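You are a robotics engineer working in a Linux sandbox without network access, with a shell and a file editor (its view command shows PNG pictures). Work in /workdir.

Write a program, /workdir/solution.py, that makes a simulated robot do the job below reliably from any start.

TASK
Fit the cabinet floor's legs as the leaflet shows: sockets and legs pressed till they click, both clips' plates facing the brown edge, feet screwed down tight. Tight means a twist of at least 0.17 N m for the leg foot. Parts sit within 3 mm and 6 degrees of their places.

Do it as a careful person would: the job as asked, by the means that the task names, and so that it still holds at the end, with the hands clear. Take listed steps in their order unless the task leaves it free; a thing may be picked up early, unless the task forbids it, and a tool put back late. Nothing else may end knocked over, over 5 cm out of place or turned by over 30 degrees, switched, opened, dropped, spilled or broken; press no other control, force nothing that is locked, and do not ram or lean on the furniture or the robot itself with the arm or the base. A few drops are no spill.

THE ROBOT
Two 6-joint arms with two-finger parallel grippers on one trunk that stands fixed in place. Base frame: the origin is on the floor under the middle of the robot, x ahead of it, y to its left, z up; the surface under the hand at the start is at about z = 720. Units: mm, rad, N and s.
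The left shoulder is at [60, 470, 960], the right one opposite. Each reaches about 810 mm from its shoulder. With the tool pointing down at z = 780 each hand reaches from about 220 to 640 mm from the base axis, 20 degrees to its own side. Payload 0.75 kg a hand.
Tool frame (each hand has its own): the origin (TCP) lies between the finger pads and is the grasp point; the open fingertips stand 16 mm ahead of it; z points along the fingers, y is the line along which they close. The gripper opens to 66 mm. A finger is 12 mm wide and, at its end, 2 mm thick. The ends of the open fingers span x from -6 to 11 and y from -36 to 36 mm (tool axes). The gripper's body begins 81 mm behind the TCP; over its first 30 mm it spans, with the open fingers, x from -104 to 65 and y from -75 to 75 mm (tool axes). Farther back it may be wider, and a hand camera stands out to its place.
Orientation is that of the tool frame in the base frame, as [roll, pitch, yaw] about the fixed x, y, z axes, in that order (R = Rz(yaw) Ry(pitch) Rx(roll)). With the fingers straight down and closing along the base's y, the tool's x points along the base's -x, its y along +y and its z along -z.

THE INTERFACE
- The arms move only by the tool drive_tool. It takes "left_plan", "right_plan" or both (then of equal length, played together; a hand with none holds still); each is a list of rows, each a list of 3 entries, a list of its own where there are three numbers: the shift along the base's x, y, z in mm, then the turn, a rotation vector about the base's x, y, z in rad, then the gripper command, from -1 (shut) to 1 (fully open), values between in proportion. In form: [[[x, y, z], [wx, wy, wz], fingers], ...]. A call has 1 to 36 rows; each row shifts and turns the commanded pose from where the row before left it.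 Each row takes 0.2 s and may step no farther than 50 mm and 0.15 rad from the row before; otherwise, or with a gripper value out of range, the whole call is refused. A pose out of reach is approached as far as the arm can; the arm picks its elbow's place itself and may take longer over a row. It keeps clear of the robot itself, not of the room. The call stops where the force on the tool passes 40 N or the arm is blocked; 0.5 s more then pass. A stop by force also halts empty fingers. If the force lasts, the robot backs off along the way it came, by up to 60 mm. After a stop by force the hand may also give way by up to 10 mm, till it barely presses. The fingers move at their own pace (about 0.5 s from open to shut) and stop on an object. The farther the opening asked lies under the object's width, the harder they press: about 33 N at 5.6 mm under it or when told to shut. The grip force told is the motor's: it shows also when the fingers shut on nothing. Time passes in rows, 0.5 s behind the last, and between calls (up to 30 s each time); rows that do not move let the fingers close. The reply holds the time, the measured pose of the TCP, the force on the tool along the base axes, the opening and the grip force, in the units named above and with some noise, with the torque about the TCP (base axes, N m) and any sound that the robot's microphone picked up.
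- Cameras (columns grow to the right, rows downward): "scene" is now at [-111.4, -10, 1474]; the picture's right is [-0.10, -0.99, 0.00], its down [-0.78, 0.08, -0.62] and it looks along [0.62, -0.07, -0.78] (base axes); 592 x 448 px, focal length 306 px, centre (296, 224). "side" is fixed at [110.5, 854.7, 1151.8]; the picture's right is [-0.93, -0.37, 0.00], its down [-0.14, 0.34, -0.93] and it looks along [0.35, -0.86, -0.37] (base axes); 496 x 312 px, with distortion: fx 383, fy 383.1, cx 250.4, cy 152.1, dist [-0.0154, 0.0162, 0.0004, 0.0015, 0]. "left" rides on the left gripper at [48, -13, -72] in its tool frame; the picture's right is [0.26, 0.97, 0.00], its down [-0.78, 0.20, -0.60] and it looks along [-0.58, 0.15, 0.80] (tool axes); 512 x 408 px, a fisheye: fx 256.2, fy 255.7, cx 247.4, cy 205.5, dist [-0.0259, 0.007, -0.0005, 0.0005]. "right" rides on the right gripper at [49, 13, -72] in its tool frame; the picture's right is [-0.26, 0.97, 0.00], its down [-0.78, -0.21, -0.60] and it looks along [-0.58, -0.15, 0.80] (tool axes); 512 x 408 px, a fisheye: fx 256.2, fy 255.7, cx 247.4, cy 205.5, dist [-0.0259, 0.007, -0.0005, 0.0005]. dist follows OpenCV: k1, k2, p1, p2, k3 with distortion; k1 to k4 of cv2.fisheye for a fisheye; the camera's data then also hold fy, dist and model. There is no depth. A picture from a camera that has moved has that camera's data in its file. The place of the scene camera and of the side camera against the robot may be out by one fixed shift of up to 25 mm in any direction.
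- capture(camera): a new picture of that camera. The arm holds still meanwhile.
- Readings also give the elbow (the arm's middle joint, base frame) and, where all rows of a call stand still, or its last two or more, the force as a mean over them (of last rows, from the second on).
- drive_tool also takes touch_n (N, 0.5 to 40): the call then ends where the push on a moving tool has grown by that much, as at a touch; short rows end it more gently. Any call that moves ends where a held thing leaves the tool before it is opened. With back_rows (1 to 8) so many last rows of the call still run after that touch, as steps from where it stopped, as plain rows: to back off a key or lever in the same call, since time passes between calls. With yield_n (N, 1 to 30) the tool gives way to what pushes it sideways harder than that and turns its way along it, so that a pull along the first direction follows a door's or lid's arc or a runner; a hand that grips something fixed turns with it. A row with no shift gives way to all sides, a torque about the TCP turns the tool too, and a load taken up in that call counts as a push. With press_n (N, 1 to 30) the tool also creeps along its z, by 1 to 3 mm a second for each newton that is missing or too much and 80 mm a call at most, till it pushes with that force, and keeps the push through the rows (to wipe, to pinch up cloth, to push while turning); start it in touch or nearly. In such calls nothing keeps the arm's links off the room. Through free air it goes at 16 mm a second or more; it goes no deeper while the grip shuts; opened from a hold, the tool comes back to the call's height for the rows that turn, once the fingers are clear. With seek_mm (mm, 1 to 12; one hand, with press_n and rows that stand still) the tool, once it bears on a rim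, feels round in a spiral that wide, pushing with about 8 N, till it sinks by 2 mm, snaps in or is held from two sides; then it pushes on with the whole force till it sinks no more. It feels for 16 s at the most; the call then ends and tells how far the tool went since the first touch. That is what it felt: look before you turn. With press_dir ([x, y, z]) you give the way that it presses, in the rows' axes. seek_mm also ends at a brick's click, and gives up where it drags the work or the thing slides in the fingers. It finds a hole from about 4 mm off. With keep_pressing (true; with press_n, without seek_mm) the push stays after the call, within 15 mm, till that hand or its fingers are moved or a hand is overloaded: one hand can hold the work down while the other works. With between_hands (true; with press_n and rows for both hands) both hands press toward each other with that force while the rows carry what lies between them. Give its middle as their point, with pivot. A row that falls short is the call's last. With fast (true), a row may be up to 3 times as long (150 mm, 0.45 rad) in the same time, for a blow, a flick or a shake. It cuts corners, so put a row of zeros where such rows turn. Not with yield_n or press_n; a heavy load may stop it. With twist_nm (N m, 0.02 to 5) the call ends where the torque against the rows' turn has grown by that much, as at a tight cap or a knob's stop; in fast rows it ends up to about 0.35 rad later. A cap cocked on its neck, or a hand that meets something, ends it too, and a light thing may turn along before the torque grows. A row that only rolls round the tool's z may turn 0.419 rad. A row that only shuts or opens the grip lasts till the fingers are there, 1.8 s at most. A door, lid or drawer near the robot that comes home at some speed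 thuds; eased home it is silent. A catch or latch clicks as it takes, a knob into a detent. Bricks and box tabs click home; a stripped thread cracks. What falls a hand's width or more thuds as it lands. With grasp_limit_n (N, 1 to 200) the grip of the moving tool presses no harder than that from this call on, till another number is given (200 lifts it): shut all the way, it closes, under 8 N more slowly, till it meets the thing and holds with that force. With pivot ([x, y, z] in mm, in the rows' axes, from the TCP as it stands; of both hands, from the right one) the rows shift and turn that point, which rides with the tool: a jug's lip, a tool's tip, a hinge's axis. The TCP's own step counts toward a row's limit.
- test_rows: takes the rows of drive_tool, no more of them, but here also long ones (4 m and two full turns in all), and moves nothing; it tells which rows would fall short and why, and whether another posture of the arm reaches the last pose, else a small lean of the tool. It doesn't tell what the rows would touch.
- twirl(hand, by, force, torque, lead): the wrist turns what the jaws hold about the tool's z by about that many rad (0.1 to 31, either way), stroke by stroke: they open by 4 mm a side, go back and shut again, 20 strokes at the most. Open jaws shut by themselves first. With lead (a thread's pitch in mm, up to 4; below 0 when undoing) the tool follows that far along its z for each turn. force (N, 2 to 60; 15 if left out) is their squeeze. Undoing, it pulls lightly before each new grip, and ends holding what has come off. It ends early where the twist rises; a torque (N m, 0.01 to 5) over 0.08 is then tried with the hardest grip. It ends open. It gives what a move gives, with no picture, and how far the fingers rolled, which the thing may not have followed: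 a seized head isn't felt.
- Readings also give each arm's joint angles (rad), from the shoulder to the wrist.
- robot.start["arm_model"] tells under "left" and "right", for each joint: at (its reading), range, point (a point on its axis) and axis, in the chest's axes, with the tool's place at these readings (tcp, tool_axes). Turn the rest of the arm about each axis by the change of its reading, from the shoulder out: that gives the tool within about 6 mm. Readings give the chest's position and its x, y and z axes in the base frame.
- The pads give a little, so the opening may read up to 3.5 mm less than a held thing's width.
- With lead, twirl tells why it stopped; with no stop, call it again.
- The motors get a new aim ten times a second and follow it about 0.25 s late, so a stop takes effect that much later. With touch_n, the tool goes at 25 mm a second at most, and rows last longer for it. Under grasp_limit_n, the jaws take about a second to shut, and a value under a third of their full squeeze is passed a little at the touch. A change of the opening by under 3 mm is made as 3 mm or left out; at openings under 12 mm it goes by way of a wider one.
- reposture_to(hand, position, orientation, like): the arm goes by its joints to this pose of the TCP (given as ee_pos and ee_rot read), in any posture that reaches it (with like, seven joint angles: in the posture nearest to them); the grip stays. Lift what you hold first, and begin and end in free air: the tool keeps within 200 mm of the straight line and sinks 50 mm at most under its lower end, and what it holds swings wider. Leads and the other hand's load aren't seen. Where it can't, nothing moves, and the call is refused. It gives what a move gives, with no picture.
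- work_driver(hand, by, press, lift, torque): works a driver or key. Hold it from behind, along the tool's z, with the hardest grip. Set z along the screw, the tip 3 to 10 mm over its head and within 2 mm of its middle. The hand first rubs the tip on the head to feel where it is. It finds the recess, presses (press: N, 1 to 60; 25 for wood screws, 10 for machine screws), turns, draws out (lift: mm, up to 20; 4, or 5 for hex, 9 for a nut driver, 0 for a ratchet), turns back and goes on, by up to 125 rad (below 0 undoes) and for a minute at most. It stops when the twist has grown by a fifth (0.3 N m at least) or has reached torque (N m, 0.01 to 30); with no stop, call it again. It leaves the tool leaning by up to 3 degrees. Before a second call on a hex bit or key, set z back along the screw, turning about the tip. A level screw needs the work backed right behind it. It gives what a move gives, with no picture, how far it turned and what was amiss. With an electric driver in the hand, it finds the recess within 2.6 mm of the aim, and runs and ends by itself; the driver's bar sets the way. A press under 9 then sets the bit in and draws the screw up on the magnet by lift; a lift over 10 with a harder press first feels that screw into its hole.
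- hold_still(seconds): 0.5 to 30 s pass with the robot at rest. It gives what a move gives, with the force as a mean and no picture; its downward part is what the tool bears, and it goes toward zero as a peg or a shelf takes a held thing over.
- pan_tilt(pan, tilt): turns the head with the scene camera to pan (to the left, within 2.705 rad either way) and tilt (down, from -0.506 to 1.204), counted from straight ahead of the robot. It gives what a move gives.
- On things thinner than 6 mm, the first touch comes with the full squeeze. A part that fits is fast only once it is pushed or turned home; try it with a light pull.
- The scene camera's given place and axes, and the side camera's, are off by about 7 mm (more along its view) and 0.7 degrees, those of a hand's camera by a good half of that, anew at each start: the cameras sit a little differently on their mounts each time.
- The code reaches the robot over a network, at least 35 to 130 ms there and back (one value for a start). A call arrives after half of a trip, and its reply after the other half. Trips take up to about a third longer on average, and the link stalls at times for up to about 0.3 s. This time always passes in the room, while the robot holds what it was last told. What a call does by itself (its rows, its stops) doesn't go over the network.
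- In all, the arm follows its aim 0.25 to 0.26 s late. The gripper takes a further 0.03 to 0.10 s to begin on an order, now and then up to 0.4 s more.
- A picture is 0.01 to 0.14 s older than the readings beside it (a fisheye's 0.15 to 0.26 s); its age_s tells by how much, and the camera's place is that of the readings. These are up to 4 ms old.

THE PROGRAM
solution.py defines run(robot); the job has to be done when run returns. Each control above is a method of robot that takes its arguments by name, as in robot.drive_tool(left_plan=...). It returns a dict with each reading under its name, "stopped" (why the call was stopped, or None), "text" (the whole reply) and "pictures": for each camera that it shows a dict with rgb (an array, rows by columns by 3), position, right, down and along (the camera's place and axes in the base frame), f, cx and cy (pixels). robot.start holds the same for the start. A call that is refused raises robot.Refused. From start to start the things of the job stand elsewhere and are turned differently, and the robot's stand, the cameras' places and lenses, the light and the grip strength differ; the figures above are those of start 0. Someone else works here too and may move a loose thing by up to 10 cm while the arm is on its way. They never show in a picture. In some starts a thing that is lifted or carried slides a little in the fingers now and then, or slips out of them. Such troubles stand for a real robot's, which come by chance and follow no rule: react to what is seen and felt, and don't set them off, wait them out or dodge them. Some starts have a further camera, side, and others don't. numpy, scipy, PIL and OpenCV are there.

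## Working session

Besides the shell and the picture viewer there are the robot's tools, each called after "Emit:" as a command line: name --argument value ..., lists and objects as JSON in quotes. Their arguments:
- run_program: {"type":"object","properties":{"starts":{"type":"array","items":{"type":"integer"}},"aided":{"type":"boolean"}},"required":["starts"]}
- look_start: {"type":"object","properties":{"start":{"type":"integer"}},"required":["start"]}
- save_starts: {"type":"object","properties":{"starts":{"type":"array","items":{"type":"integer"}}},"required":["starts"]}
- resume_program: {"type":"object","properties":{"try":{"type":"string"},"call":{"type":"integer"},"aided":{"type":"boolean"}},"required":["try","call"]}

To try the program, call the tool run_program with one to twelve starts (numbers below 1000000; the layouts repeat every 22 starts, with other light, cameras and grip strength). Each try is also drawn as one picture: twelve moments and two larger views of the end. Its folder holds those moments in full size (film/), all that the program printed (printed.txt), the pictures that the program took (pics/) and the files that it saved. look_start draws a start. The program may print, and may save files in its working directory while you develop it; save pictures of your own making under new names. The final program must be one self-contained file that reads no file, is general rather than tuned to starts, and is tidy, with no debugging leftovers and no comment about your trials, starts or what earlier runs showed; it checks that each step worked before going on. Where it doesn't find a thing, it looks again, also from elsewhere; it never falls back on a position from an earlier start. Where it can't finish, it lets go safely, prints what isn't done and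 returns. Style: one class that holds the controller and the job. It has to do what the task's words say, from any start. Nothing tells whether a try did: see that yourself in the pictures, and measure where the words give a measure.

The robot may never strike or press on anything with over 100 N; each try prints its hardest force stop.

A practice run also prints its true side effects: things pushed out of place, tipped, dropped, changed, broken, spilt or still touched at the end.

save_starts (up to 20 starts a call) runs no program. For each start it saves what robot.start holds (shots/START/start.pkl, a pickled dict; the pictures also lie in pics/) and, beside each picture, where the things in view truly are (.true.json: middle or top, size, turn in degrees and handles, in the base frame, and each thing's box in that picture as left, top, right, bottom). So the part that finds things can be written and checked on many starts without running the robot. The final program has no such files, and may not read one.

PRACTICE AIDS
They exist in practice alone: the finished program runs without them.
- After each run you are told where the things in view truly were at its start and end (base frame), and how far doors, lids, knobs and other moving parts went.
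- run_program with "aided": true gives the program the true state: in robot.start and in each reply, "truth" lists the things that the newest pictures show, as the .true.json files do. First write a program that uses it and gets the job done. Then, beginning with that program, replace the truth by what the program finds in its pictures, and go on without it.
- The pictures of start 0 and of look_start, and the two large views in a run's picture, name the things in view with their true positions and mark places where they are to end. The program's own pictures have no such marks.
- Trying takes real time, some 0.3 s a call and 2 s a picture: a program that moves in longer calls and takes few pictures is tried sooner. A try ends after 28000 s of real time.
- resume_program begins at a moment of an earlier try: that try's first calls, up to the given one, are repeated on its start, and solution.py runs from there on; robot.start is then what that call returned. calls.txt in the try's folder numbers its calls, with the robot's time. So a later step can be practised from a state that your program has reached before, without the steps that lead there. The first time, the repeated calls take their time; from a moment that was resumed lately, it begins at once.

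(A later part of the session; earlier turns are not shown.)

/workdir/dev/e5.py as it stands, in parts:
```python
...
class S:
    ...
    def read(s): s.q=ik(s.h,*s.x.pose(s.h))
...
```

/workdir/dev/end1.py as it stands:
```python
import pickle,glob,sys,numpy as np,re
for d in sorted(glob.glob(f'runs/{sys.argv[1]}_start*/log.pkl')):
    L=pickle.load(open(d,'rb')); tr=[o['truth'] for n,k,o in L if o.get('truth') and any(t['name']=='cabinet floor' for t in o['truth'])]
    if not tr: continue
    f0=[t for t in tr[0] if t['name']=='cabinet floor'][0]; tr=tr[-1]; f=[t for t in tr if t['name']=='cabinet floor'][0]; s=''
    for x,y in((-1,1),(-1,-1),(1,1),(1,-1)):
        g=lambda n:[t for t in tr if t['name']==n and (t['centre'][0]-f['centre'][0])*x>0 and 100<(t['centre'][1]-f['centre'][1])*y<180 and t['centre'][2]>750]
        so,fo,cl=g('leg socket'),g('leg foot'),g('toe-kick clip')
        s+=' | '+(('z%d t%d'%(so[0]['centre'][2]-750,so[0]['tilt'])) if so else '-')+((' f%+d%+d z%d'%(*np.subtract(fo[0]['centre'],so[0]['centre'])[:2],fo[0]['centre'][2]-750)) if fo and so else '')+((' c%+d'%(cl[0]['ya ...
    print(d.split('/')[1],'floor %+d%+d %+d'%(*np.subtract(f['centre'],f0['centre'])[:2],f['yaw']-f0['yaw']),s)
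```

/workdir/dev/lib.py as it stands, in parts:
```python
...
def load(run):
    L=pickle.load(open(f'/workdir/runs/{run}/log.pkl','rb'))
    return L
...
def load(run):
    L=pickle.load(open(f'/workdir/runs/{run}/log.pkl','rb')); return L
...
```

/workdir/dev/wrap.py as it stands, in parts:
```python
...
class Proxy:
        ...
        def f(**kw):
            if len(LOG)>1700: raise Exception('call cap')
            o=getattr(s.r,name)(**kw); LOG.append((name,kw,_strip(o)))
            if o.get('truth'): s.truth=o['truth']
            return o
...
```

Emit:
run_program --starts '[71,74,75,76,78,80,82,83,86,87,73,88]' --aided true

```text
start 71: the program ran to its end; ended at 2546 s after 1054 calls; force stops 0; side effects: none; picture: runs/029_start71/film.png
truly, at the start (base frame, mm): toe-kick clip middle [540.0, 416.0, 739.0], turned -179.0 degrees; toe-kick clip middle [701.0, -186.0, 727.0], turned -109.0 degrees; leg socket middle [329.0, 438.0, 737.0], turned 77.0 degrees; cabinet leg middle [365.0, 128.0, 748.0], turned -91.0 degrees; leg foot middle [473.0, 331.0, 747.0], turned 18.0 degrees; leg socket middle [359.0, -181.0, 749.0], turned 87.0 degrees; cabinet leg middle [366.0, -321.0, 748.0], turned -177.0 degrees; leg foot middle [425.0, -397.0, 735.0], turned -18.0 degrees; leg socket middle [665.0, 399.0, 743.0], turned 4.0 degrees; cabinet leg middle [596.0, 581.0, 736.0], turned 110.0 degrees; leg foot middle [680.0, 492.0, 735.0], turned 46.0 degrees; leg socket middle [471.0, -164.0, 749.0], turned 124.0 degrees; cabinet leg middle [365.0, -246.0, 748.0], turned -175.0 degrees; leg foot middle [688.0, -298.0, 737.0], turned 91.0 degrees; cabinet floor middle [510.0, 90.0, 741.0], turned -90.0 degrees; cabinet legs kit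 board middle [510.0, 90.0, 734.0], turned -90.0 degrees
truly, at the end (base frame, mm): toe-kick clip middle [435.0, -49.0, 781.0], turned -90.0 degrees; toe-kick clip middle [427.0, 231.0, 782.0], turned -82.0 degrees; leg socket middle [571.0, 235.0, 756.0], turned -89.0 degrees; cabinet leg middle [435.0, 232.0, 793.0], turned -135.0 degrees; leg foot middle [571.0, 235.0, 831.0], turned -115.0 degrees; leg socket middle [442.0, -49.0, 756.0], turned 91.0 degrees; cabinet leg middle [578.0, -45.0, 793.0], turned -154.0 degrees; leg foot middle [578.0, -45.0, 831.0], turned 166.0 degrees; leg socket middle [435.0, 232.0, 757.0], turned -89.0 degrees; cabinet leg middle [571.0, 235.0, 793.0], turned -143.0 degrees; leg foot middle [435.0, 232.0, 831.0], turned -73.0 degrees; leg socket middle [578.0, -45.0, 756.0], turned 91.0 degrees; cabinet leg middle [442.0, -49.0, 793.0], turned -88.0 degrees; leg foot middle [442.0, -49.0, 831.0], turned 22.0 degrees
All parts are fitted.

start 74: the program ran to its end; ended at 2975 s after 1234 calls; force stops 0; side effects: none; picture: runs/029_start74/film.png
truly, at the start (base frame, mm): toe-kick clip middle [442.0, 213.0, 739.0], turned -163.0 degrees; toe-kick clip middle [459.0, -407.0, 739.0], turned 113.0 degrees; leg socket middle [327.0, 376.0, 749.0], turned 173.0 degrees; cabinet leg middle [637.0, 325.0, 736.0], turned -91.0 degrees; leg foot middle [406.0, 330.0, 748.0], turned -177.0 degrees; leg socket middle [323.0, -521.0, 738.0], turned -76.0 degrees; cabinet leg middle [305.0, -307.0, 748.0], turned -165.0 degrees; leg foot middle [586.0, -553.0, 735.0], turned 88.0 degrees; leg socket middle [363.0, 245.0, 749.0], turned 143.0 degrees; cabinet leg middle [582.0, 430.0, 736.0], turned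 -156.0 degrees; leg foot middle [545.0, 281.0, 747.0], turned -75.0 degrees; leg socket middle [533.0, -322.0, 751.0], turned -170.0 degrees; cabinet leg middle [566.0, -490.0, 748.0], turned -145.0 degrees; leg foot middle [695.0, -328.0, 735.0], turned -109.0 degrees; cabinet floor middle [460.0, -60.0, 741.0], turned -90.0 degrees; cabinet legs kit board middle [460.0, -60.0, 734.0], turned -90.0 degrees
truly, at the end (base frame, mm): toe-kick clip middle [383.0, 82.0, 782.0], turned -95.0 degrees; toe-kick clip middle [377.0, -200.0, 781.0], turned -92.0 degrees; leg socket middle [526.0, 78.0, 756.0], turned 89.0 degrees; cabinet leg middle [390.0, 81.0, 793.0], turned -124.0 degrees; leg foot middle [526.0, 78.0, 831.0], turned -131.0 degrees; leg socket middle [383.0, -199.0, 756.0], turned -91.0 degrees; cabinet leg middle [383.0, -199.0, 793.0], turned 169.0 degrees; leg foot middle [519.0, -203.0, 831.0], turned 57.0 degrees; leg socket middle [390.0, 81.0, 757.0], turned 88.0 degrees; cabinet leg middle [519.0, -203.0, 793.0], turned 159.0 degrees; leg foot middle [383.0, -199.0, 831.0], turned 105.0 degrees; leg socket middle [519.0, -203.0, 756.0], turned 89.0 degrees; cabinet leg middle [526.0, 78.0, 793.0], turned -166.0 degrees; leg foot middle [390.0, 81.0, 831.0], turned 29.0 degrees
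Setback: the socket slipped out of the fingers.
All parts are fitted.

start 75: the program ran to its end; ended at 1474 s after 623 calls; force stops 0; side effects: none; picture: runs/029_start75/film.png
truly, at the start (base frame, mm): toe-kick clip middle [356.0, 298.0, 739.0], turned -27.0 degrees; toe-kick clip middle [540.0, -318.0, 739.0], turned 100.0 degrees; leg socket middle [356.0, 409.0, 737.0], turned 3.0 degrees; cabinet leg middle [427.0, 421.0, 736.0], turned -52.0 degrees; leg foot middle [485.0, 277.0, 747.0], turned 82.0 degrees; leg socket middle [347.0, -340.0, 742.0], turned 134.0 degrees; cabinet leg middle [481.0, -355.0, 748.0], turned 15.0 degrees; leg foot middle [643.0, -454.0, 747.0], turned 128.0 degrees; leg socket middle [582.0, 293.0, 749.0], turned 89.0 degrees; cabinet leg middle [514.0, 198.0, 748.0], turned -39.0 degrees; leg foot middle [600.0, 395.0, 735.0], turned -150.0 degrees; leg socket middle [530.0, -534.0, 737.0], turned 14.0 degrees; cabinet leg middle [662.0, -320.0, 748.0], turned 12.0 degrees; leg foot middle [377.0, -538.0, 735.0], turned -156.0 degrees; cabinet floor middle [510.0, -60.0, 741.0], turned -90.0 degrees; cabinet legs kit board middle [510.0, -60.0, 734.0], turned -90.0 degrees
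truly, at the end (base frame, mm): toe-kick clip middle [356.0, 298.0, 739.0], turned -27.0 degrees; toe-kick clip middle [540.0, -318.0, 739.0], turned 100.0 degrees; leg socket middle [444.0, 79.0, 757.0], turned 91.0 degrees; cabinet leg middle [580.0, 79.0, 793.0], turned 113.0 degrees; leg foot middle [485.0, 277.0, 747.0], turned 82.0 degrees; leg socket middle [448.0, -202.0, 757.0], turned -89.0 degrees; cabinet leg middle [448.0, -202.0, 793.0], turned 153.0 degrees; leg foot middle [643.0, -454.0, 747.0], turned 127.0 degrees; leg socket middle [580.0, 80.0, 757.0], turned 91.0 degrees; cabinet leg middle [514.0, 198.0, 748.0], turned -39.0 degrees; leg foot middle [600.0, 395.0, 735.0], turned -150.0 degrees; leg socket middle [584.0, -199.0, 756.0], turned 91.0 degrees; cabinet leg middle [584.0, -199.0, 793.0], turned -103.0 degrees; leg foot middle [377.0, -538.0, 735.0], turned -156.0 degrees
Not done: leg, clip, clip, foot, foot, foot, foot

start 76: the program ran to its end; ended at 891 s after 378 calls; force stops 0; side effects: none; picture: runs/029_start76/film.png
truly, at the start (base frame, mm): toe-kick clip middle [514.0, 285.0, 739.0], turned -119.0 degrees; toe-kick clip middle [448.0, -282.0, 739.0], turned 170.0 degrees; leg socket middle [339.0, 202.0, 743.0], turned -15.0 degrees; cabinet leg middle [390.0, 600.0, 736.0], turned 71.0 degrees; leg foot middle [429.0, 519.0, 735.0], turned 123.0 degrees; leg socket middle [562.0, -406.0, 742.0], turned -35.0 degrees; cabinet leg middle [642.0, -184.0, 748.0], turned 169.0 degrees; leg foot middle [455.0, -358.0, 748.0], turned -69.0 degrees; leg socket middle [429.0, 394.0, 749.0], turned -135.0 degrees; cabinet leg middle [702.0, 378.0, 736.0], turned 11.0 degrees; leg foot middle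 [634.0, 502.0, 737.0], turned 159.0 degrees; leg socket middle [332.0, -247.0, 737.0], turned 77.0 degrees; cabinet leg middle [665.0, -282.0, 748.0], turned -12.0 degrees; leg foot middle [361.0, -432.0, 735.0], turned -67.0 degrees; cabinet floor middle [510.0, 40.0, 741.0], turned -90.0 degrees; cabinet legs kit board middle [510.0, 40.0, 734.0], turned -90.0 degrees
truly, at the end (base frame, mm): toe-kick clip middle [514.0, 285.0, 739.0], turned -119.0 degrees; toe-kick clip middle [448.0, -282.0, 739.0], turned 170.0 degrees; leg socket middle [582.0, 181.0, 757.0], turned 90.0 degrees; cabinet leg middle [446.0, -100.0, 793.0], turned -141.0 degrees; leg foot middle [429.0, 519.0, 735.0], turned 123.0 degrees; leg socket middle [582.0, -100.0, 756.0], turned 90.0 degrees; cabinet leg middle [582.0, -100.0, 793.0], turned -94.0 degrees; leg foot middle [455.0, -358.0, 748.0], turned -69.0 degrees; leg socket middle [446.0, 181.0, 758.0], turned -90.0 degrees; cabinet leg middle [825.0, 352.0, 736.0], turned -129.0 degrees; leg foot middle [634.0, 502.0, 737.0], turned 159.0 degrees; leg socket middle [446.0, -100.0, 757.0], turned 90.0 degrees; cabinet leg middle [581.0, 181.0, 793.0], turned 80.0 degrees; leg foot middle [361.0, -432.0, 735.0], turned -67.0 degrees
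Setback: the leg slipped out of the fingers.
Setback: the leg slipped out of the fingers.
Not done: leg, clip, clip, foot, foot, foot, foot

start 78: the program ran to its end; ended at 2572 s after 1050 calls; force stops 0; side effects: none; picture: runs/029_start78/film.png
truly, at the start (base frame, mm): toe-kick clip middle [378.0, 249.0, 739.0], turned -108.0 degrees; toe-kick clip middle [385.0, -299.0, 739.0], turned 11.0 degrees; leg socket middle [694.0, 241.0, 738.0], turned 37.0 degrees; cabinet leg middle [518.0, 227.0, 748.0], turned -132.0 degrees; leg foot middle [336.0, 144.0, 735.0], turned -24.0 degrees; leg socket middle [533.0, -496.0, 737.0], turned -87.0 degrees; cabinet leg middle [638.0, -475.0, 742.0], turned -90.0 degrees; leg foot middle [378.0, -428.0, 747.0], turned -7.0 degrees; leg socket middle [387.0, 333.0, 749.0], turned 152.0 degrees; cabinet leg middle [630.0, 373.0, 748.0], turned -136.0 degrees; leg foot middle [500.0, 462.0, 735.0], turned 46.0 degrees; leg socket middle [603.0, -318.0, 749.0], turned 71.0 degrees; cabinet leg middle [419.0, -504.0, 736.0], turned 145.0 degrees; leg foot middle [652.0, -393.0, 747.0], turned -98.0 degrees; cabinet floor middle [510.0, -10.0, 741.0], turned -90.0 degrees; cabinet legs kit board middle [510.0, -10.0, 734.0], turned -90.0 degrees
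truly, at the end (base frame, mm): toe-kick clip middle [438.0, 135.0, 782.0], turned -90.0 degrees; toe-kick clip middle [437.0, -145.0, 781.0], turned -90.0 degrees; leg socket middle [446.0, 135.0, 757.0], turned 90.0 degrees; cabinet leg middle [581.0, 135.0, 793.0], turned 101.0 degrees; leg foot middle [581.0, 135.0, 831.0], turned 142.0 degrees; leg socket middle [580.0, -145.0, 757.0], turned -90.0 degrees; cabinet leg middle [444.0, -145.0, 793.0], turned -54.0 degrees; leg foot middle [580.0, -145.0, 831.0], turned -21.0 degrees; leg socket middle [582.0, 135.0, 757.0], turned -90.0 degrees; cabinet leg middle [446.0, 135.0, 793.0], turned -134.0 degrees; leg foot middle [446.0, 135.0, 831.0], turned 135.0 degrees; leg socket middle [444.0, -145.0, 756.0], turned 90.0 degrees; cabinet leg middle [580.0, -145.0, 793.0], turned -108.0 degrees; leg foot middle [444.0, -145.0, 831.0], turned 143.0 degrees
All parts are fitted.

start 80: the program ran to its end; ended at 2528 s after 1069 calls; force stops 0; side effects: none; picture: runs/029_start80/film.png
truly, at the start (base frame, mm): toe-kick clip middle [299.0, 359.0, 740.0], turned -46.0 degrees; toe-kick clip middle [453.0, -209.0, 739.0], turned -136.0 degrees; leg socket middle [375.0, 295.0, 751.0], turned -90.0 degrees; cabinet leg middle [519.0, 539.0, 736.0], turned 47.0 degrees; leg foot middle [690.0, 344.0, 735.0], turned -93.0 degrees; leg socket middle [304.0, -247.0, 743.0], turned 14.0 degrees; cabinet leg middle [537.0, -296.0, 748.0], turned 99.0 degrees; leg foot middle [408.0, -366.0, 748.0], turned 0.0 degrees; leg socket middle [308.0, 508.0, 737.0], turned 16.0 degrees; cabinet leg middle [402.0, 408.0, 748.0], turned -178.0 degrees; leg foot middle [407.0, 513.0, 735.0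], turned -175.0 degrees; leg socket middle [440.0, -287.0, 749.0], turned -82.0 degrees; cabinet leg middle [533.0, -439.0, 736.0], turned -22.0 degrees; leg foot middle [333.0, -432.0, 735.0], turned -63.0 degrees; cabinet floor middle [460.0, 40.0, 741.0], turned -90.0 degrees; cabinet legs kit board middle [460.0, 40.0, 734.0], turned -90.0 degrees
truly, at the end (base frame, mm): toe-kick clip middle [379.0, 181.0, 782.0], turned -88.0 degrees; toe-kick clip middle [387.0, -99.0, 781.0], turned -90.0 degrees; leg socket middle [520.0, 186.0, 757.0], turned -88.0 degrees; cabinet leg middle [520.0, 186.0, 793.0], turned 96.0 degrees; leg foot middle [386.0, 181.0, 831.0], turned -87.0 degrees; leg socket middle [530.0, -94.0, 756.0], turned -88.0 degrees; cabinet leg middle [530.0, -94.0, 793.0], turned -102.0 degrees; leg foot middle [530.0, -94.0, 831.0], turned -73.0 degrees; leg socket middle [385.0, 182.0, 757.0], turned -88.0 degrees; cabinet leg middle [385.0, 181.0, 793.0], turned 152.0 degrees; leg foot middle [520.0, 186.0, 831.0], turned 83.0 degrees; leg socket middle [394.0, -98.0, 756.0], turned -88.0 degrees; cabinet leg middle [394.0, -98.0, 793.0], turned -63.0 degrees; leg foot middle [394.0, -98.0, 831.0], turned 30.0 degrees
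Setback: the leg slipped out of the fingers.
All parts are fitted.

start 82: the program ran to its end; ended at 2372 s after 1010 calls; force stops 0; side effects: none; picture: runs/029_start82/film.png
truly, at the start (base frame, mm): toe-kick clip middle [553.0, 330.0, 739.0], turned -134.0 degrees; toe-kick clip middle [339.0, -145.0, 735.0], turned -170.0 degrees; leg socket middle [425.0, 295.0, 751.0], turned -90.0 degrees; cabinet leg middle [356.0, 415.0, 748.0], turned -172.0 degrees; leg foot middle [420.0, 493.0, 735.0], turned 66.0 degrees; leg socket middle [506.0, -204.0, 749.0], turned 16.0 degrees; cabinet leg middle [494.0, -274.0, 748.0], turned 17.0 degrees; leg foot middle [337.0, -323.0, 735.0], turned 104.0 degrees; leg socket middle [683.0, 404.0, 742.0], turned 69.0 degrees; cabinet leg middle [589.0, 503.0, 736.0], turned 169.0 degrees; leg foot middle [657.0, 499.0, 735.0], turned 62.0 degrees; leg socket middle [697.0, -279.0, 737.0], turned 133.0 degrees; cabinet leg middle [361.0, -254.0, 748.0], turned 135.0 degrees; leg foot middle [632.0, -383.0, 747.0], turned 28.0 degrees; cabinet floor middle [510.0, 40.0, 741.0], turned -90.0 degrees; cabinet legs kit board middle [510.0, 40.0, 734.0], turned -90.0 degrees
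truly, at the end (base frame, mm): toe-kick clip middle [432.0, 181.0, 782.0], turned -90.0 degrees; toe-kick clip middle [431.0, -100.0, 781.0], turned -90.0 degrees; leg socket middle [576.0, 180.0, 756.0], turned 90.0 degrees; cabinet leg middle [440.0, 181.0, 793.0], turned 92.0 degrees; leg foot middle [576.0, 180.0, 831.0], turned 98.0 degrees; leg socket middle [575.0, -101.0, 757.0], turned -90.0 degrees; cabinet leg middle [439.0, -100.0, 793.0], turned -76.0 degrees; leg foot middle [439.0, -100.0, 831.0], turned 17.0 degrees; leg socket middle [440.0, 181.0, 757.0], turned 90.0 degrees; cabinet leg middle [576.0, 180.0, 793.0], turned 87.0 degrees; leg foot middle [440.0, 181.0, 831.0], turned 91.0 degrees; leg socket middle [439.0, -100.0, 756.0], turned 90.0 degrees; cabinet leg middle [575.0, -101.0, 793.0], turned 176.0 degrees; leg foot middle [575.0, -101.0, 831.0], turned -106.0 degrees
All parts are fitted.

start 83: the program ran to its end; ended at 2480 s after 1028 calls; force stops 0; side effects: none; picture: runs/029_start83/film.png
truly, at the start (base frame, mm): toe-kick clip middle [485.0, 275.0, 739.0], turned 28.0 degrees; toe-kick clip middle [532.0, -540.0, 727.0], turned 46.0 degrees; leg socket middle [358.0, 277.0, 749.0], turned 117.0 degrees; cabinet leg middle [438.0, 413.0, 742.0], turned 90.0 degrees; leg foot middle [689.0, 277.0, 735.0], turned 113.0 degrees; leg socket middle [381.0, -542.0, 737.0], turned 68.0 degrees; cabinet leg middle [346.0, -255.0, 748.0], turned -178.0 degrees; leg foot middle [355.0, -328.0, 747.0], turned -84.0 degrees; leg socket middle [595.0, 195.0, 751.0], turned -90.0 degrees; cabinet leg middle [386.0, 403.0, 743.0], turned 90.0 degrees; leg foot middle [609.0, 300.0, 747.0], turned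 54.0 degrees; leg socket middle [525.0, -399.0, 749.0], turned 121.0 degrees; cabinet leg middle [646.0, -375.0, 748.0], turned 86.0 degrees; leg foot middle [649.0, -449.0, 747.0], turned 109.0 degrees; cabinet floor middle [510.0, -60.0, 741.0], turned -90.0 degrees; cabinet legs kit board middle [510.0, -60.0, 734.0], turned -90.0 degrees
truly, at the end (base frame, mm): toe-kick clip middle [431.0, 82.0, 782.0], turned -91.0 degrees; toe-kick clip middle [437.0, -200.0, 781.0], turned -89.0 degrees; leg socket middle [439.0, 82.0, 757.0], turned 91.0 degrees; cabinet leg middle [439.0, 82.0, 793.0], turned 92.0 degrees; leg foot middle [439.0, 81.0, 831.0], turned -170.0 degrees; leg socket middle [444.0, -199.0, 756.0], turned -89.0 degrees; cabinet leg middle [444.0, -199.0, 793.0], turned -104.0 degrees; leg foot middle [580.0, -197.0, 831.0], turned -113.0 degrees; leg socket middle [575.0, 84.0, 757.0], turned -89.0 degrees; cabinet leg middle [575.0, 84.0, 793.0], turned 107.0 degrees; leg foot middle [575.0, 84.0, 831.0], turned -108.0 degrees; leg socket middle [580.0, -197.0, 756.0], turned 91.0 degrees; cabinet leg middle [580.0, -197.0, 793.0], turned -88.0 degrees; leg foot middle [444.0, -199.0, 831.0], turned 80.0 degrees
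Setback: the socket slipped out of the fingers.
All parts are fitted.

start 86: the program ran to its end; ended at 2860 s after 1161 calls; force stops 0; side effects: none; picture: runs/029_start86/film.png
truly, at the start (base frame, mm): toe-kick clip middle [496.0, 269.0, 739.0], turned 10.0 degrees; toe-kick clip middle [493.0, -286.0, 739.0], turned 120.0 degrees; leg socket middle [335.0, 270.0, 738.0], turned 97.0 degrees; cabinet leg middle [403.0, 351.0, 748.0], turned -176.0 degrees; leg foot middle [451.0, 478.0, 747.0], turned -4.0 degrees; leg socket middle [425.0, -215.0, 751.0], turned -90.0 degrees; cabinet leg middle [350.0, 7.0, 748.0], turned 177.0 degrees; leg foot middle [468.0, -384.0, 747.0], turned -26.0 degrees; leg socket middle [542.0, 377.0, 749.0], turned -120.0 degrees; cabinet leg middle [655.0, 440.0, 748.0], turned 76.0 degrees; leg foot middle [535.0, 535.0, 735.0], turned -53.0 degrees; leg socket middle [629.0, -259.0, 750.0], turned -59.0 degrees; cabinet leg middle [494.0, -191.0, 748.0], turned 26.0 degrees; leg foot middle [657.0, -476.0, 735.0], turned -113.0 degrees; cabinet floor middle [510.0, 40.0, 741.0], turned -90.0 degrees; cabinet legs kit board middle [510.0, 40.0, 734.0], turned -90.0 degrees
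truly, at the end (base frame, mm): toe-kick clip middle [436.0, 179.0, 782.0], turned -92.0 degrees; toe-kick clip middle [435.0, -100.0, 781.0], turned -91.0 degrees; leg socket middle [578.0, 180.0, 757.0], turned -90.0 degrees; cabinet leg middle [442.0, -101.0, 793.0], turned -177.0 degrees; leg foot middle [442.0, -101.0, 831.0], turned 69.0 degrees; leg socket middle [442.0, -101.0, 756.0], turned 90.0 degrees; cabinet leg middle [578.0, -101.0, 793.0], turned -61.0 degrees; leg foot middle [578.0, -101.0, 831.0], turned -113.0 degrees; leg socket middle [442.0, 179.0, 757.0], turned 90.0 degrees; cabinet leg middle [578.0, 180.0, 793.0], turned -154.0 degrees; leg foot middle [578.0, 180.0, 831.0], turned -96.0 degrees; leg socket middle [578.0, -101.0, 757.0], turned -90.0 degrees; cabinet leg middle [442.0, 179.0, 793.0], turned -151.0 degrees; leg foot middle [442.0, 179.0, 831.0], turned 37.0 degrees
Setback: the socket slipped out of the fingers.
Setback: the foot slipped out of the fingers.
All parts are fitted.

start 87: the program ran to its end; ended at 2922 s after 1170 calls; force stops 0; side effects: none; picture: runs/029_start87/film.png
truly, at the start (base frame, mm): toe-kick clip middle [486.0, 337.0, 739.0], turned -160.0 degrees; toe-kick clip middle [570.0, -302.0, 739.0], turned -115.0 degrees; leg socket middle [382.0, 293.0, 738.0], turned 116.0 degrees; cabinet leg middle [594.0, 537.0, 736.0], turned 35.0 degrees; leg foot middle [723.0, 503.0, 735.0], turned -72.0 degrees; leg socket middle [399.0, -320.0, 743.0], turned -153.0 degrees; cabinet leg middle [700.0, -280.0, 748.0], turned -95.0 degrees; leg foot middle [518.0, -379.0, 747.0], turned -123.0 degrees; leg socket middle [639.0, 394.0, 749.0], turned -43.0 degrees;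 cabinet leg middle [648.0, 506.0, 736.0], turned 172.0 degrees; leg foot middle [495.0, 476.0, 747.0], turned -134.0 degrees; leg socket middle [605.0, -210.0, 749.0], turned 114.0 degrees; cabinet leg middle [748.0, -460.0, 736.0], turned 119.0 degrees; leg foot middle [638.0, -422.0, 737.0], turned 124.0 degrees; cabinet floor middle [560.0, 40.0, 741.0], turned -90.0 degrees; cabinet legs kit board middle [560.0, 40.0, 734.0], turned -90.0 degrees
truly, at the end (base frame, mm): toe-kick clip middle [479.0, 181.0, 782.0], turned -90.0 degrees; toe-kick clip middle [480.0, -100.0, 781.0], turned -90.0 degrees; leg socket middle [622.0, 181.0, 757.0], turned -90.0 degrees; cabinet leg middle [622.0, -100.0, 793.0], turned -143.0 degrees; leg foot middle [486.0, 181.0, 831.0], turned 124.0 degrees; leg socket middle [622.0, -100.0, 757.0], turned 90.0 degrees; cabinet leg middle [486.0, 181.0, 793.0], turned -179.0 degrees; leg foot middle [622.0, -100.0, 831.0], turned 165.0 degrees; leg socket middle [486.0, 181.0, 756.0], turned -90.0 degrees; cabinet leg middle [486.0, -100.0, 793.0], turned -90.0 degrees; leg foot middle [622.0, 181.0, 831.0], turned 124.0 degrees; leg socket middle [486.0, -100.0, 756.0], turned 90.0 degrees; cabinet leg middle [622.0, 181.0, 793.0], turned -22.0 degrees; leg foot middle [486.0, -100.0, 831.0], turned 91.0 degrees
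All parts are fitted.

start 73: the program ran to its end; ended at 2461 s after 1013 calls; force stops 0; side effects: none; picture: runs/029_start73/film.png
truly, at the start (base frame, mm): toe-kick clip middle [557.0, 500.0, 727.0], turned -91.0 degrees; toe-kick clip middle [597.0, -436.0, 727.0], turned 33.0 degrees; leg socket middle [422.0, 405.0, 749.0], turned 143.0 degrees; cabinet leg middle [605.0, 414.0, 748.0], turned -9.0 degrees; leg foot middle [354.0, 529.0, 735.0], turned 114.0 degrees; leg socket middle [297.0, -417.0, 738.0], turned -159.0 degrees; cabinet leg middle [306.0, -220.0, 748.0], turned 161.0 degrees; leg foot middle [464.0, -433.0, 735.0], turned -150.0 degrees; leg socket middle [527.0, 348.0, 749.0], turned -119.0 degrees; cabinet leg middle [309.0, 220.0, 748.0], turned -115.0 degrees; leg foot middle [335.0, 394.0, 747.0], turned -70.0 degrees; leg socket middle [523.0, -255.0, 749.0], turned -45.0 degrees; cabinet leg middle [615.0, -328.0, 748.0], turned 55.0 degrees; leg foot middle [639.0, -222.0, 737.0], turned -73.0 degrees; cabinet floor middle [460.0, 40.0, 741.0], turned -90.0 degrees; cabinet legs kit board middle [460.0, 40.0, 734.0], turned -90.0 degrees
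truly, at the end (base frame, mm): toe-kick clip middle [385.0, 180.0, 782.0], turned -83.0 degrees; toe-kick clip middle [387.0, -99.0, 782.0], turned -90.0 degrees; leg socket middle [393.0, 182.0, 757.0], turned 90.0 degrees; cabinet leg middle [393.0, 181.0, 793.0], turned -139.0 degrees; leg foot middle [394.0, 181.0, 831.0], turned 25.0 degrees; leg socket middle [529.0, -98.0, 756.0], turned -90.0 degrees; cabinet leg middle [529.0, -98.0, 793.0], turned -103.0 degrees; leg foot middle [529.0, -98.0, 831.0], turned 155.0 degrees; leg socket middle [528.0, 182.0, 756.0], turned 90.0 degrees; cabinet leg middle [528.0, 182.0, 793.0], turned -156.0 degrees; leg foot middle [528.0, 182.0, 831.0], turned 32.0 degrees; leg socket middle [393.0, -99.0, 757.0], turned 90.0 degrees; cabinet leg middle [393.0, -99.0, 793.0], turned -59.0 degrees; leg foot middle [393.0, -99.0, 831.0], turned -143.0 degrees
Setback: the socket slipped out of the fingers.
All parts are fitted.

start 88: the program ran to its end; ended at 2675 s after 1106 calls; force stops 1, the hardest at 41 N; side effects: none; picture: runs/029_start88/film.png
truly, at the start (base frame, mm): toe-kick clip middle [315.0, 182.0, 739.0], turned -64.0 degrees; toe-kick clip middle [267.0, -167.0, 727.0], turned 21.0 degrees; leg socket middle [612.0, 342.0, 749.0], turned 64.0 degrees; cabinet leg middle [340.0, 298.0, 748.0], turned -57.0 degrees; leg foot middle [378.0, 418.0, 735.0], turned -96.0 degrees; leg socket middle [288.0, -300.0, 743.0], turned 0.0 degrees; cabinet leg middle [413.0, -451.0, 748.0], turned 105.0 degrees; leg foot middle [634.0, -378.0, 735.0], turned 40.0 degrees; leg socket middle [472.0, 421.0, 737.0], turned 3.0 degrees; cabinet leg middle [466.0, 287.0, 748.0], turned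 14.0 degrees; leg foot middle [590.0, 215.0, 747.0], turned 115.0 degrees; leg socket middle [364.0, -547.0, 737.0], turned -56.0 degrees; cabinet leg middle [508.0, -601.0, 736.0], turned -139.0 degrees; leg foot middle [451.0, -306.0, 747.0], turned 155.0 degrees; cabinet floor middle [460.0, -60.0, 741.0], turned -90.0 degrees; cabinet legs kit board middle [460.0, -60.0, 734.0], turned -90.0 degrees
truly, at the end (base frame, mm): toe-kick clip middle [382.0, 83.0, 782.0], turned -89.0 degrees; toe-kick clip middle [383.0, -198.0, 782.0], turned -91.0 degrees; leg socket middle [524.0, 82.0, 757.0], turned 90.0 degrees; cabinet leg middle [388.0, 83.0, 793.0], turned 45.0 degrees; leg foot middle [389.0, 83.0, 831.0], turned -35.0 degrees; leg socket middle [390.0, -198.0, 757.0], turned 90.0 degrees; cabinet leg middle [390.0, -198.0, 793.0], turned 105.0 degrees; leg foot middle [390.0, -198.0, 831.0], turned 58.0 degrees; leg socket middle [388.0, 83.0, 757.0], turned 90.0 degrees; cabinet leg middle [524.0, 82.0, 793.0], turned 100.0 degrees; leg foot middle [524.0, 83.0, 831.0], turned -94.0 degrees; leg socket middle [526.0, -197.0, 756.0], turned 90.0 degrees; cabinet leg middle [526.0, -197.0, 793.0], turned -178.0 degrees; leg foot middle [526.0, -197.0, 831.0], turned 58.0 degrees
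All parts are fitted.
```

```bash
cd /workdir; cp -r src tmp/src_029; grep -h TWIST runs/029_start*/out.txt | sed 's/^\[[0-9]*\] TWIST //' | sort | cut -c1-190
```

```text
hole 0 lean 0 way -1  0:+0.02 +0:+0.23 -1:+0.35 -1:+0.38 -1:+0.49 -1:+0.59 -1:+0.65 -1:+0.64 -1:+0.71 -1:+0.78 -1:+0.71 -1:+0.76 -1:+0.80 -1:+0.60 -1:+0.64 -1:+0.58 -1:+0.59 -1:+0.65 -1:+0.6
hole 0 lean 0 way -1  0:+0.03 +0:+0.17 -1:+0.38 -1:+0.56 -1:+0.61 -1:+0.64 -1:+0.61 -1:+0.58 -1:+0.33 -1:+0.39 -1:+0.35 -1:+0.43 -1:+0.44 -1:+0.52 -1:+0.56 -1:+0.55 -1:+0.70 -1:+0.67 -1:+0.6
hole 0 lean 0 way -1  0:+0.03 +0:+0.18 +0:+0.34 -1:+0.33 -2:+0.37 -3:+0.46 -3:+0.44 -3:+0.50 -3:+0.55 -3:+0.63 -3:+0.73 -3:+0.69 -3:+0.81 -3:+0.76 -3:+0.91
hole 0 lean 0 way -1  0:+0.03 +0:+0.19 -1:+0.34 -1:+0.51 -1:+0.46 -1:+0.44 -1:+0.49 -1:+0.50 -1:+0.53 -1:+0.51 -1:+0.58 -1:+0.66 -1:+0.62 -1:+0.71 -1:+0.82 -1:+0.80 -1:+0.81 -1:+0.58 -1:+0.6
hole 0 lean 0 way -1  0:+0.08 +0:+0.30 -1:+0.43 -1:+0.65 -1:+0.68 -1:+0.73 -1:+0.82 -1:+0.96
hole 0 lean 0 way -1  0:-0.01 +0:+0.17 -1:+0.37 -3:+0.34 -3:+0.52 -3:+0.59 -3:+0.41 -3:+0.45 -3:+0.41 -3:+0.45 -3:+0.56 -3:+0.55 -3:+0.64 -3:+0.66 -3:+0.75 -3:+0.80 -3:+0.74 -3:+0.78 -3:+0.5
hole 0 lean 0 way -1  0:-0.01 -1:+0.12 -1:+0.33 -1:+0.53 -1:+0.75 -1:+0.69 -1:+0.72 -1:+0.68 -1:+0.69 -1:+0.70 -1:+0.71 -1:+0.49 -1:+0.49 -1:+0.56 -1:+0.62 -1:+0.58 -1:+0.73 -1:+0.81 -1:+0.7
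hole 0 lean 0 way -1  0:-0.02 +0:+0.16 +0:+0.40 +0:+0.49 +0:+0.45 +0:+0.53 -1:+0.58 -1:+0.67 -1:+0.73 -1:+0.79 -1:+0.84 -1:+0.84 -1:+0.93
hole 0 lean 0 way -1  0:-0.06 +0:+0.12 +0:+0.31 -1:+0.35 -1:+0.54 -1:+0.51 -1:+0.53 -1:+0.70 -1:+0.74 -1:+0.80 -1:+0.83 -1:+0.88
hole 0 lean 0 way -1  0:-0.06 -1:+0.21 -1:+0.36 -1:+0.45 -1:+0.52 -1:+0.55 -1:+0.62 -1:+0.68 -1:+0.68 -1:+0.67 -1:+0.78 -1:+0.76 -1:+0.65 -1:+0.64 -1:+0.53 -1:+0.57 -1:+0.62 -1:+0.64 -1:+0.6
hole 1 lean 0 way 1  0:+0.01 +0:-0.18 +1:-0.35 +2:-0.36 +4:-0.35 +5:-0.33 +7:-0.32 +9:-0.28 +10:-0.29 +11:-0.28 +13:-0.24 +15:-0.24 +16:-0.19
hole 1 lean 0 way 1  0:+0.02 +0:-0.18 +0:-0.34 +2:-0.34 +3:-0.32 +5:-0.35 +6:-0.32 +8:-0.31 +9:-0.30 +11:-0.27 +13:-0.27 +14:-0.22 +16:-0.20
hole 1 lean 0 way 1  0:+0.04 +0:-0.06 +1:-0.26 +2:-0.34 +3:-0.36 +4:-0.33 +6:-0.32 +7:-0.30 +9:-0.25 +11:-0.27 +12:-0.24 +14:-0.23 +15:-0.17
hole 1 lean 0 way 1  0:+0.05 +0:-0.15 +0:-0.38 +1:-0.36 +3:-0.37 +4:-0.37 +6:-0.37 +8:-0.33 +9:-0.33 +11:-0.29 +12:-0.30 +14:-0.29 +15:-0.26
hole 1 lean 0 way 1  0:-0.02 +0:-0.14 +0:-0.32 +2:-0.34 +3:-0.39 +5:-0.36 +6:-0.35 +8:-0.31 +10:-0.28 +11:-0.32 +12:-0.30 +14:-0.23 +16:-0.16
hole 1 lean 0 way 1  0:-0.02 +0:-0.15 +0:-0.31 +2:-0.37 +3:-0.39 +5:-0.34 +6:-0.32 +8:-0.33 +10:-0.25 +11:-0.27 +13:-0.27 +14:-0.23 +16:-0.20
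hole 1 lean 0 way 1  0:-0.02 +0:-0.20 +1:-0.33 +2:-0.32 +4:-0.33 +5:-0.36 +7:-0.30 +9:-0.25 +10:-0.26 +12:-0.24 +13:-0.24 +15:-0.20 +16:-0.21
hole 1 lean 0 way 1  0:-0.03 +0:-0.09 +0:-0.32 +2:-0.35 +3:-0.31 +5:-0.33 +6:-0.34 +8:-0.31 +9:-0.32 +11:-0.29 +12:-0.30 +14:-0.20 +16:-0.23
hole 1 lean 0 way 1  0:-0.03 +0:-0.17 +0:-0.34 +2:-0.36 +3:-0.33 +5:-0.36 +6:-0.35 +8:-0.37 +9:-0.31 +11:-0.27 +12:-0.30 +14:-0.25 +16:-0.25
hole 1 lean 0 way 1  0:-0.03 +0:-0.17 +1:-0.36 +2:-0.34 +3:-0.37 +5:-0.37 +6:-0.35 +8:-0.35 +9:-0.35 +11:-0.32 +13:-0.31 +14:-0.26 +16:-0.22
hole 2 lean 0 way 1  0:+0.01 +0:-0.20 +0:-0.34 +1:-0.33 +3:-0.30 +4:-0.34 +6:-0.35 +8:-0.33 +9:-0.30 +11:-0.27 +12:-0.23 +14:-0.26 +16:-0.23
hole 2 lean 0 way 1  0:+0.01 +0:-0.27 +0:-0.33 +2:-0.39 +3:-0.34 +4:-0.31 +5:-0.36 +6:-0.33 +8:-0.37 +10:-0.28 +11:-0.31 +13:-0.30 +15:-0.26
hole 2 lean 0 way 1  0:-0.04 +0:-0.22 +1:-0.32 +2:-0.38 +3:-0.36 +5:-0.33 +7:-0.33 +8:-0.33 +10:-0.29 +11:-0.27 +13:-0.26 +15:-0.22 +17:-0.20
hole 2 lean 15 way 1  0:+0.10 +0:-0.20 +1:-0.31 +3:-0.35 +4:-0.35 +6:-0.31 +7:-0.35 +9:-0.31 +10:-0.29 +12:-0.26 +13:-0.26 +15:-0.25 +17:-0.25
hole 2 lean 20 way 1  0:+0.01 +1:-0.24 +1:-0.32 +2:-0.33 +4:-0.30 +5:-0.29 +7:-0.33 +9:-0.32 +10:-0.28 +11:-0.30 +13:-0.26 +15:-0.27 +16:-0.24
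hole 2 lean 20 way 1  0:+0.08 +0:-0.12 +0:-0.29 +2:-0.34 +4:-0.32 +5:-0.33 +7:-0.26 +8:-0.29 +10:-0.28 +11:-0.25 +13:-0.27 +15:-0.26 +16:-0.16
hole 2 lean 20 way 1  0:-0.04 +0:-0.26 +1:-0.31 +2:-0.31 +4:-0.37 +5:-0.35 +7:-0.31 +8:-0.33 +9:-0.34 +11:-0.30 +13:-0.24 +14:-0.26 +16:-0.23
hole 2 lean 35 way 1  0:-0.01 +1:-0.24 +2:-0.33 +4:-0.33 +5:-0.29 +7:-0.27 +8:-0.29 +10:-0.25 +11:-0.25 +13:-0.25 +14:-0.22 +16:-0.18 +18:-0.17
hole 2 lean 35 way 1  0:-0.01 +1:-0.27 +2:-0.36 +3:-0.34 +5:-0.31 +6:-0.34 +8:-0.33 +10:-0.27 +11:-0.26 +12:-0.30 +14:-0.22 +15:-0.26 +17:-0.20
hole 2 lean 35 way 1  0:-0.03 +1:-0.30 +2:-0.28 +3:-0.33 +5:-0.33 +6:-0.32 +8:-0.33 +9:-0.31 +11:-0.31 +12:-0.30 +14:-0.28 +15:-0.26 +17:-0.24
hole 3 lean 0 way 1  0:-0.03 +0:-0.07 +1:-0.33 +2:-0.36 +3:-0.37 +5:-0.39 +6:-0.36 +8:-0.33 +9:-0.36 +11:-0.27 +13:-0.28 +14:-0.28 +16:-0.20
hole 3 lean 0 way 1  0:-0.03 +0:-0.17 +0:-0.36 +2:-0.33 +4:-0.30 +5:-0.29 +7:-0.29 +8:-0.21 +10:-0.21 +12:-0.20 +13:-0.18 +15:-0.16 +17:-0.09
hole 3 lean 15 way 1  0:+0.04 +0:-0.19 +1:-0.28 +3:-0.33 +4:-0.32 +5:-0.37 +7:-0.32 +8:-0.33 +10:-0.32 +11:-0.25 +13:-0.26 +14:-0.25 +16:-0.24
hole 3 lean 20 way 1  0:-0.06 +0:-0.26 +1:-0.32 +2:-0.34 +3:-0.32 +5:-0.32 +6:-0.34 +8:-0.36 +9:-0.30 +11:-0.26 +12:-0.24 +14:-0.28 +15:-0.23
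hole 3 lean 25 way 1  0:+0.12 +1:-0.12 +1:-0.29 +2:-0.33 +4:-0.27 +6:-0.28 +7:-0.25 +9:-0.26 +10:-0.21 +12:-0.24 +13:-0.21 +15:-0.20 +16:-0.11
hole 3 lean 30 way 1  0:+0.03 +0:-0.30 +2:-0.29 +3:-0.26 +4:-0.34 +6:-0.33 +7:-0.34 +9:-0.27 +10:-0.34 +12:-0.30 +14:-0.19 +15:-0.24 +16:-0.24
hole 3 lean 35 way 1  0:-0.09 +0:-0.31 +1:-0.33 +3:-0.30 +4:-0.34 +5:-0.30 +7:-0.34 +8:-0.32 +10:-0.32 +11:-0.27 +13:-0.24 +14:-0.29 +16:-0.25
hole 3 lean 40 way 1  0:+0.00 +1:-0.31 +2:-0.29 +4:-0.34 +6:-0.34 +7:-0.35 +8:-0.25 +10:-0.25 +11:-0.29 +13:-0.26 +14:-0.27 +16:-0.32 +17:-0.21
hole 3 lean 40 way 1  0:+0.03 +1:-0.31 +2:-0.32 +4:-0.26 +5:-0.36 +7:-0.39 +8:-0.31 +10:-0.30 +12:-0.29 +13:-0.30 +14:-0.22 +16:-0.19 +18:-0.22
hole 3 lean 40 way 1  0:-0.02 +1:-0.23 +1:-0.31 +3:-0.31 +5:-0.33 +6:-0.31 +8:-0.30 +9:-0.32 +11:-0.34 +12:-0.24 +14:-0.24 +15:-0.25 +17:-0.19
```

```bash
cd /workdir && sed -i 's#log.pkl#'"'"'+(sys.argv[2] if len(sys.argv)>2 else "log.pkl")+'"'"'#' dev/end1.py && python3 - <<'E'
s=open('/workdir/dev/end1.py').read(); print(s[:300])
E
```

```text
import pickle,glob,sys,numpy as np,re
for d in sorted(glob.glob(f'runs/{sys.argv[1]}_start*/'+(sys.argv[2] if len(sys.argv)>2 else "log.pkl")+'')):
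    L=pickle.load(open(d,'rb')); tr=[o['truth'] for n,k,o in L if o.get('truth') and any(t['name']=='cabinet floor' for t in o['truth'])]
    if not tr:
```

```bash
cd /workdir && cat > dev/end1.py <<'E'
import pickle,glob,sys,os,numpy as np,re
for d in sorted(glob.glob(f'runs/{sys.argv[1]}_start*/log.pkl')):
    e=d.replace('log.pkl','logend.pkl')
    L=pickle.load(open(e if os.path.exists(e) else d,'rb')); tr=[o['truth'] for n,k,o in L if o.get('truth') and any(t['name']=='cabinet floor' for t in o['truth'])]
    if not tr: continue
    f0=[t for t in tr[0] if t['name']=='cabinet floor'][0]; tr=tr[-1]; f=[t for t in tr if t['name']=='cabinet floor'][0]; s=''
    for x,y in((-1,1),(-1,-1),(1,1),(1,-1)):
        g=lambda n:[t for t in tr if t['name']==n and (t['centre'][0]-f['centre'][0])*x>0 and 100<(t['centre'][1]-f['centre'][1])*y<180 and t['centre'][2]>750]
        so,fo,cl=g('leg socket'),g('leg foot'),g('toe-kick clip')
        s+=' | '+(('z%d t%d'%(so[0]['centre'][2]-750,so[0]['tilt'])) if so else '-')+((' f%+d%+d z%d'%(*np.subtract(fo[0]['centre'],so[0]['centre'])[:2],fo[0]['centre'][2]-750)) if fo and so else '')+((' c%+d'%(cl[0]['yaw']-f['yaw'])) if cl else '')
    print(d.split('/')[1],'floor %+d%+d %+d'%(*np.subtract(f['centre'],f0['centre'])[:2],f['yaw']-f0['yaw']),s)
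E
python3 dev/end1.py 029; grep -n "== leg" runs/029_start75/out.txt | head -20; tail -40 runs/029_start75/out.txt | cut -c1-220
```

```text
029_start71 floor -8+3 +1  | z6 t0 f+0+0 z81 c+0 | z6 t0 f+0+0 z81 c-1 | z6 t0 f+0+0 z81 | z6 t0 f+0+0 z81
029_start73 floor -4+2 +0  | z7 t0 f+0+0 z81 c+1 | z7 t0 f+0+0 z81 c+1 | z7 t0 f+0+0 z81 | z7 t0 f+0+0 z81
029_start74 floor -11-1 -1  | z7 t0 f+0+0 z81 c-1 | z6 t0 f+0+0 z81 c-1 | z6 t0 f+0+0 z81 | z6 t0 f+0+0 z81
029_start75 floor -1+0 +1  | z7 t1 | z7 t0 | z7 t1 | z6 t0
029_start76 floor -1+0 +0  | z8 t1 | z7 t0 | z7 t0 | z6 t0
029_start78 floor -2+5 +0  | z6 t0 f+0+0 z81 c+0 | z6 t0 f+0+0 z81 c+0 | z7 t0 f+0+0 z81 | z6 t0 f+0+0 z81
029_start80 floor -7+3 +1  | z6 t0 f+0+0 z81 c+0 | z6 t0 f+0+0 z81 c-2 | z6 t0 f+0+0 z81 | z6 t0 f+0+0 z81
029_start82 floor -7+0 +0  | z6 t0 f+0+0 z81 c+0 | z6 t0 f+0+0 z81 c-2 | z6 t0 f+0+0 z81 | z6 t0 f+0+0 z81
029_start83 floor -6+3 +1  | z7 t1 f-1+1 z81 c-1 | z6 t0 f+0+0 z81 c+0 | z6 t0 f+0+0 z81 | z6 t0 f+0+0 z81
029_start86 floor -5+0 +0  | z6 t0 f+0+0 z81 c-1 | z6 t0 f+0+0 z81 c-1 | z6 t0 f+0+0 z81 | z6 t0 f+0+0 z81
029_start87 floor -11+1 +0  | z7 t0 f-1+0 z81 c+0 | z7 t0 f+0+0 z81 c+0 | z6 t0 f+0+0 z81 | z7 t0 f+0+0 z81
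029_start88 floor -7+2 +0  | z6 t0 f+0+0 z81 c+1 | z7 t0 f+0+0 z81 c-2 | z6 t0 f+0+0 z81 | z6 t0 f+0+0 z81
103:[206] == leg 3  real 862 
109:[218] == leg 3  real 883 held
123:[235] == leg 1  real 958 
126:[237] == leg 1  real 964 
131:[241] == leg 1  real 977 
137:[249] == leg 1  real 999 held
155:[273] == leg 2  real 1073 
158:[282] == leg 2  real 1088 held
177:[305] == leg 0  real 1169 
181:[307] == leg 0  real 1175 
184:[309] == leg 0  real 1181 
189:[313] == leg 0  real 1191 
194:[317] == leg 0  real 1201 
199:[321] == leg 0  real 1213 
204:[325] == leg 0  real 1224 
209:[329] == leg 0  real 1237 
214:[333] == leg 0  real 1250 
219:[337] == leg 0  real 1261 
224:[341] == leg 0  real 1272 
229:[345] == leg 0  real 1283 
[589]   examine leg(5 256 -4 t87 h-39 q0.5 k60.4) 0
[591]   -> leg(4 257 -4 t88 h-39 q1.4 k61.4)
[591]   next 1.7s left cost 194.4 leg(4 257 -4 t88 h-39 q1.4 k61.4) lean 80 op 50 -> goal [-65.  40.  16.] tilt 90 tool head -210 lean 10
[593]   pick False score 0.29 [0. 0. 0. 0. 0. 0.] 50.0
[593] == leg 0  real 1907 
[593]   examine leg(4 257 -4 t88 h-39 q0.5 k61.4) 0
[595]   -> leg(4 257 -4 t87 h-39 q1.3 k62.4)
[595]   next 1.7s left cost 197.2 leg(4 257 -4 t87 h-39 q1.3 k62.4) lean 80 op 50 -> goal [-65.  40.  16.] tilt 90 tool head -210 lean 10
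[597]   pick False score 0.27 [0. 0. 0. 0. 0. 0.] 50.0
[597] == leg 0  real 1917 
[597]   examine leg(4 257 -4 t87 h-39 q0.5 k62.4) 0
[599]   -> leg(4 257 -4 t88 h-40 q1.3 k63.2)
[599]   next 1.8s left cost 200.4 leg(4 257 -4 t88 h-40 q1.3 k63.2) lean 80 op 50 -> goal [-65.  40.  16.] tilt 90 tool head -210 lean 10
[601]   pick False score 0.27 [0. 0. 0. 0. 0. 0.] 50.0
[601] == leg 0  real 1927 
[601]   examine leg(4 257 -4 t88 h-40 q0.5 k63.2) 0
[603]   -> leg(4 257 -3 t88 h-39 q1.3 k64.1)
[603]   next 1.8s left cost 203.0 leg(4 257 -3 t88 h-39 q1.3 k64.1) lean 80 op 50 -> goal [-65.  40.  16.] tilt 90 tool head -210 lean 10
[605]   pick False score 0.27 [0. 0. 0. 0. 0. 0.] 50.0
[605] == leg 0  real 1937 
[605]   examine leg(4 257 -3 t88 h-39 q0.5 k64.1) 0
[607]   -> leg(4 257 -4 t88 h-39 q1.4 k64.9)
[607]   next 1.9s left cost 206.3 leg(4 257 -4 t88 h-39 q1.4 k64.9) lean 80 op 50 -> goal [-65.  40.  16.] tilt 90 tool head -210 lean 10
[609]   pick False score 0.29 [0. 0. 0. 0. 0. 0.] 50.0
[609] == leg 0  real 1948 
[609]   examine leg(4 257 -4 t88 h-39 q0.5 k64.9) 0
[611]   -> leg(4 257 -4 t88 h-39 q1.4 k65.9)
[611]   next 1.7s left cost 209.5 leg(4 257 -4 t88 h-39 q1.4 k65.9) lean 80 op 50 -> goal [-65.  40.  16.] tilt 90 tool head -210 lean 10
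[613]   pick False score 0.30 [0. 0. 0. 0. 0. 0.] 50.0
[613] == leg 0  real 1958 
[613]   examine leg(4 257 -4 t88 h-39 q0.5 k65.9) 0
[615]   -> leg(5 257 -4 t87 h-39 q1.4 k66.9)
[615]   next 1.8s left cost 212.4 leg(5 257 -4 t87 h-39 q1.4 k66.9) lean 80 op 50 -> goal [-65.  40.  16.] tilt 90 tool head -210 lean 10
[617]   pick False score 0.26 [0. 0. 0. 0. 0. 0.] 50.0
[617] == leg 0  real 1969 
[617]   examine leg(5 257 -4 t87 h-39 q0.5 k66.9) 0
[619]   -> leg(4 257 -4 t88 h-39 q1.3 k67.9)
[619]   next 1.9s left cost 215.4 leg(4 257 -4 t88 h-39 q1.3 k67.9) lean 80 op 50 -> goal [-65.  40.  16.] tilt 90 tool head -210 lean 10
[621]   pick False score 0.29 [0. 0. 0. 0. 0. 0.] 50.0
[623] END
```

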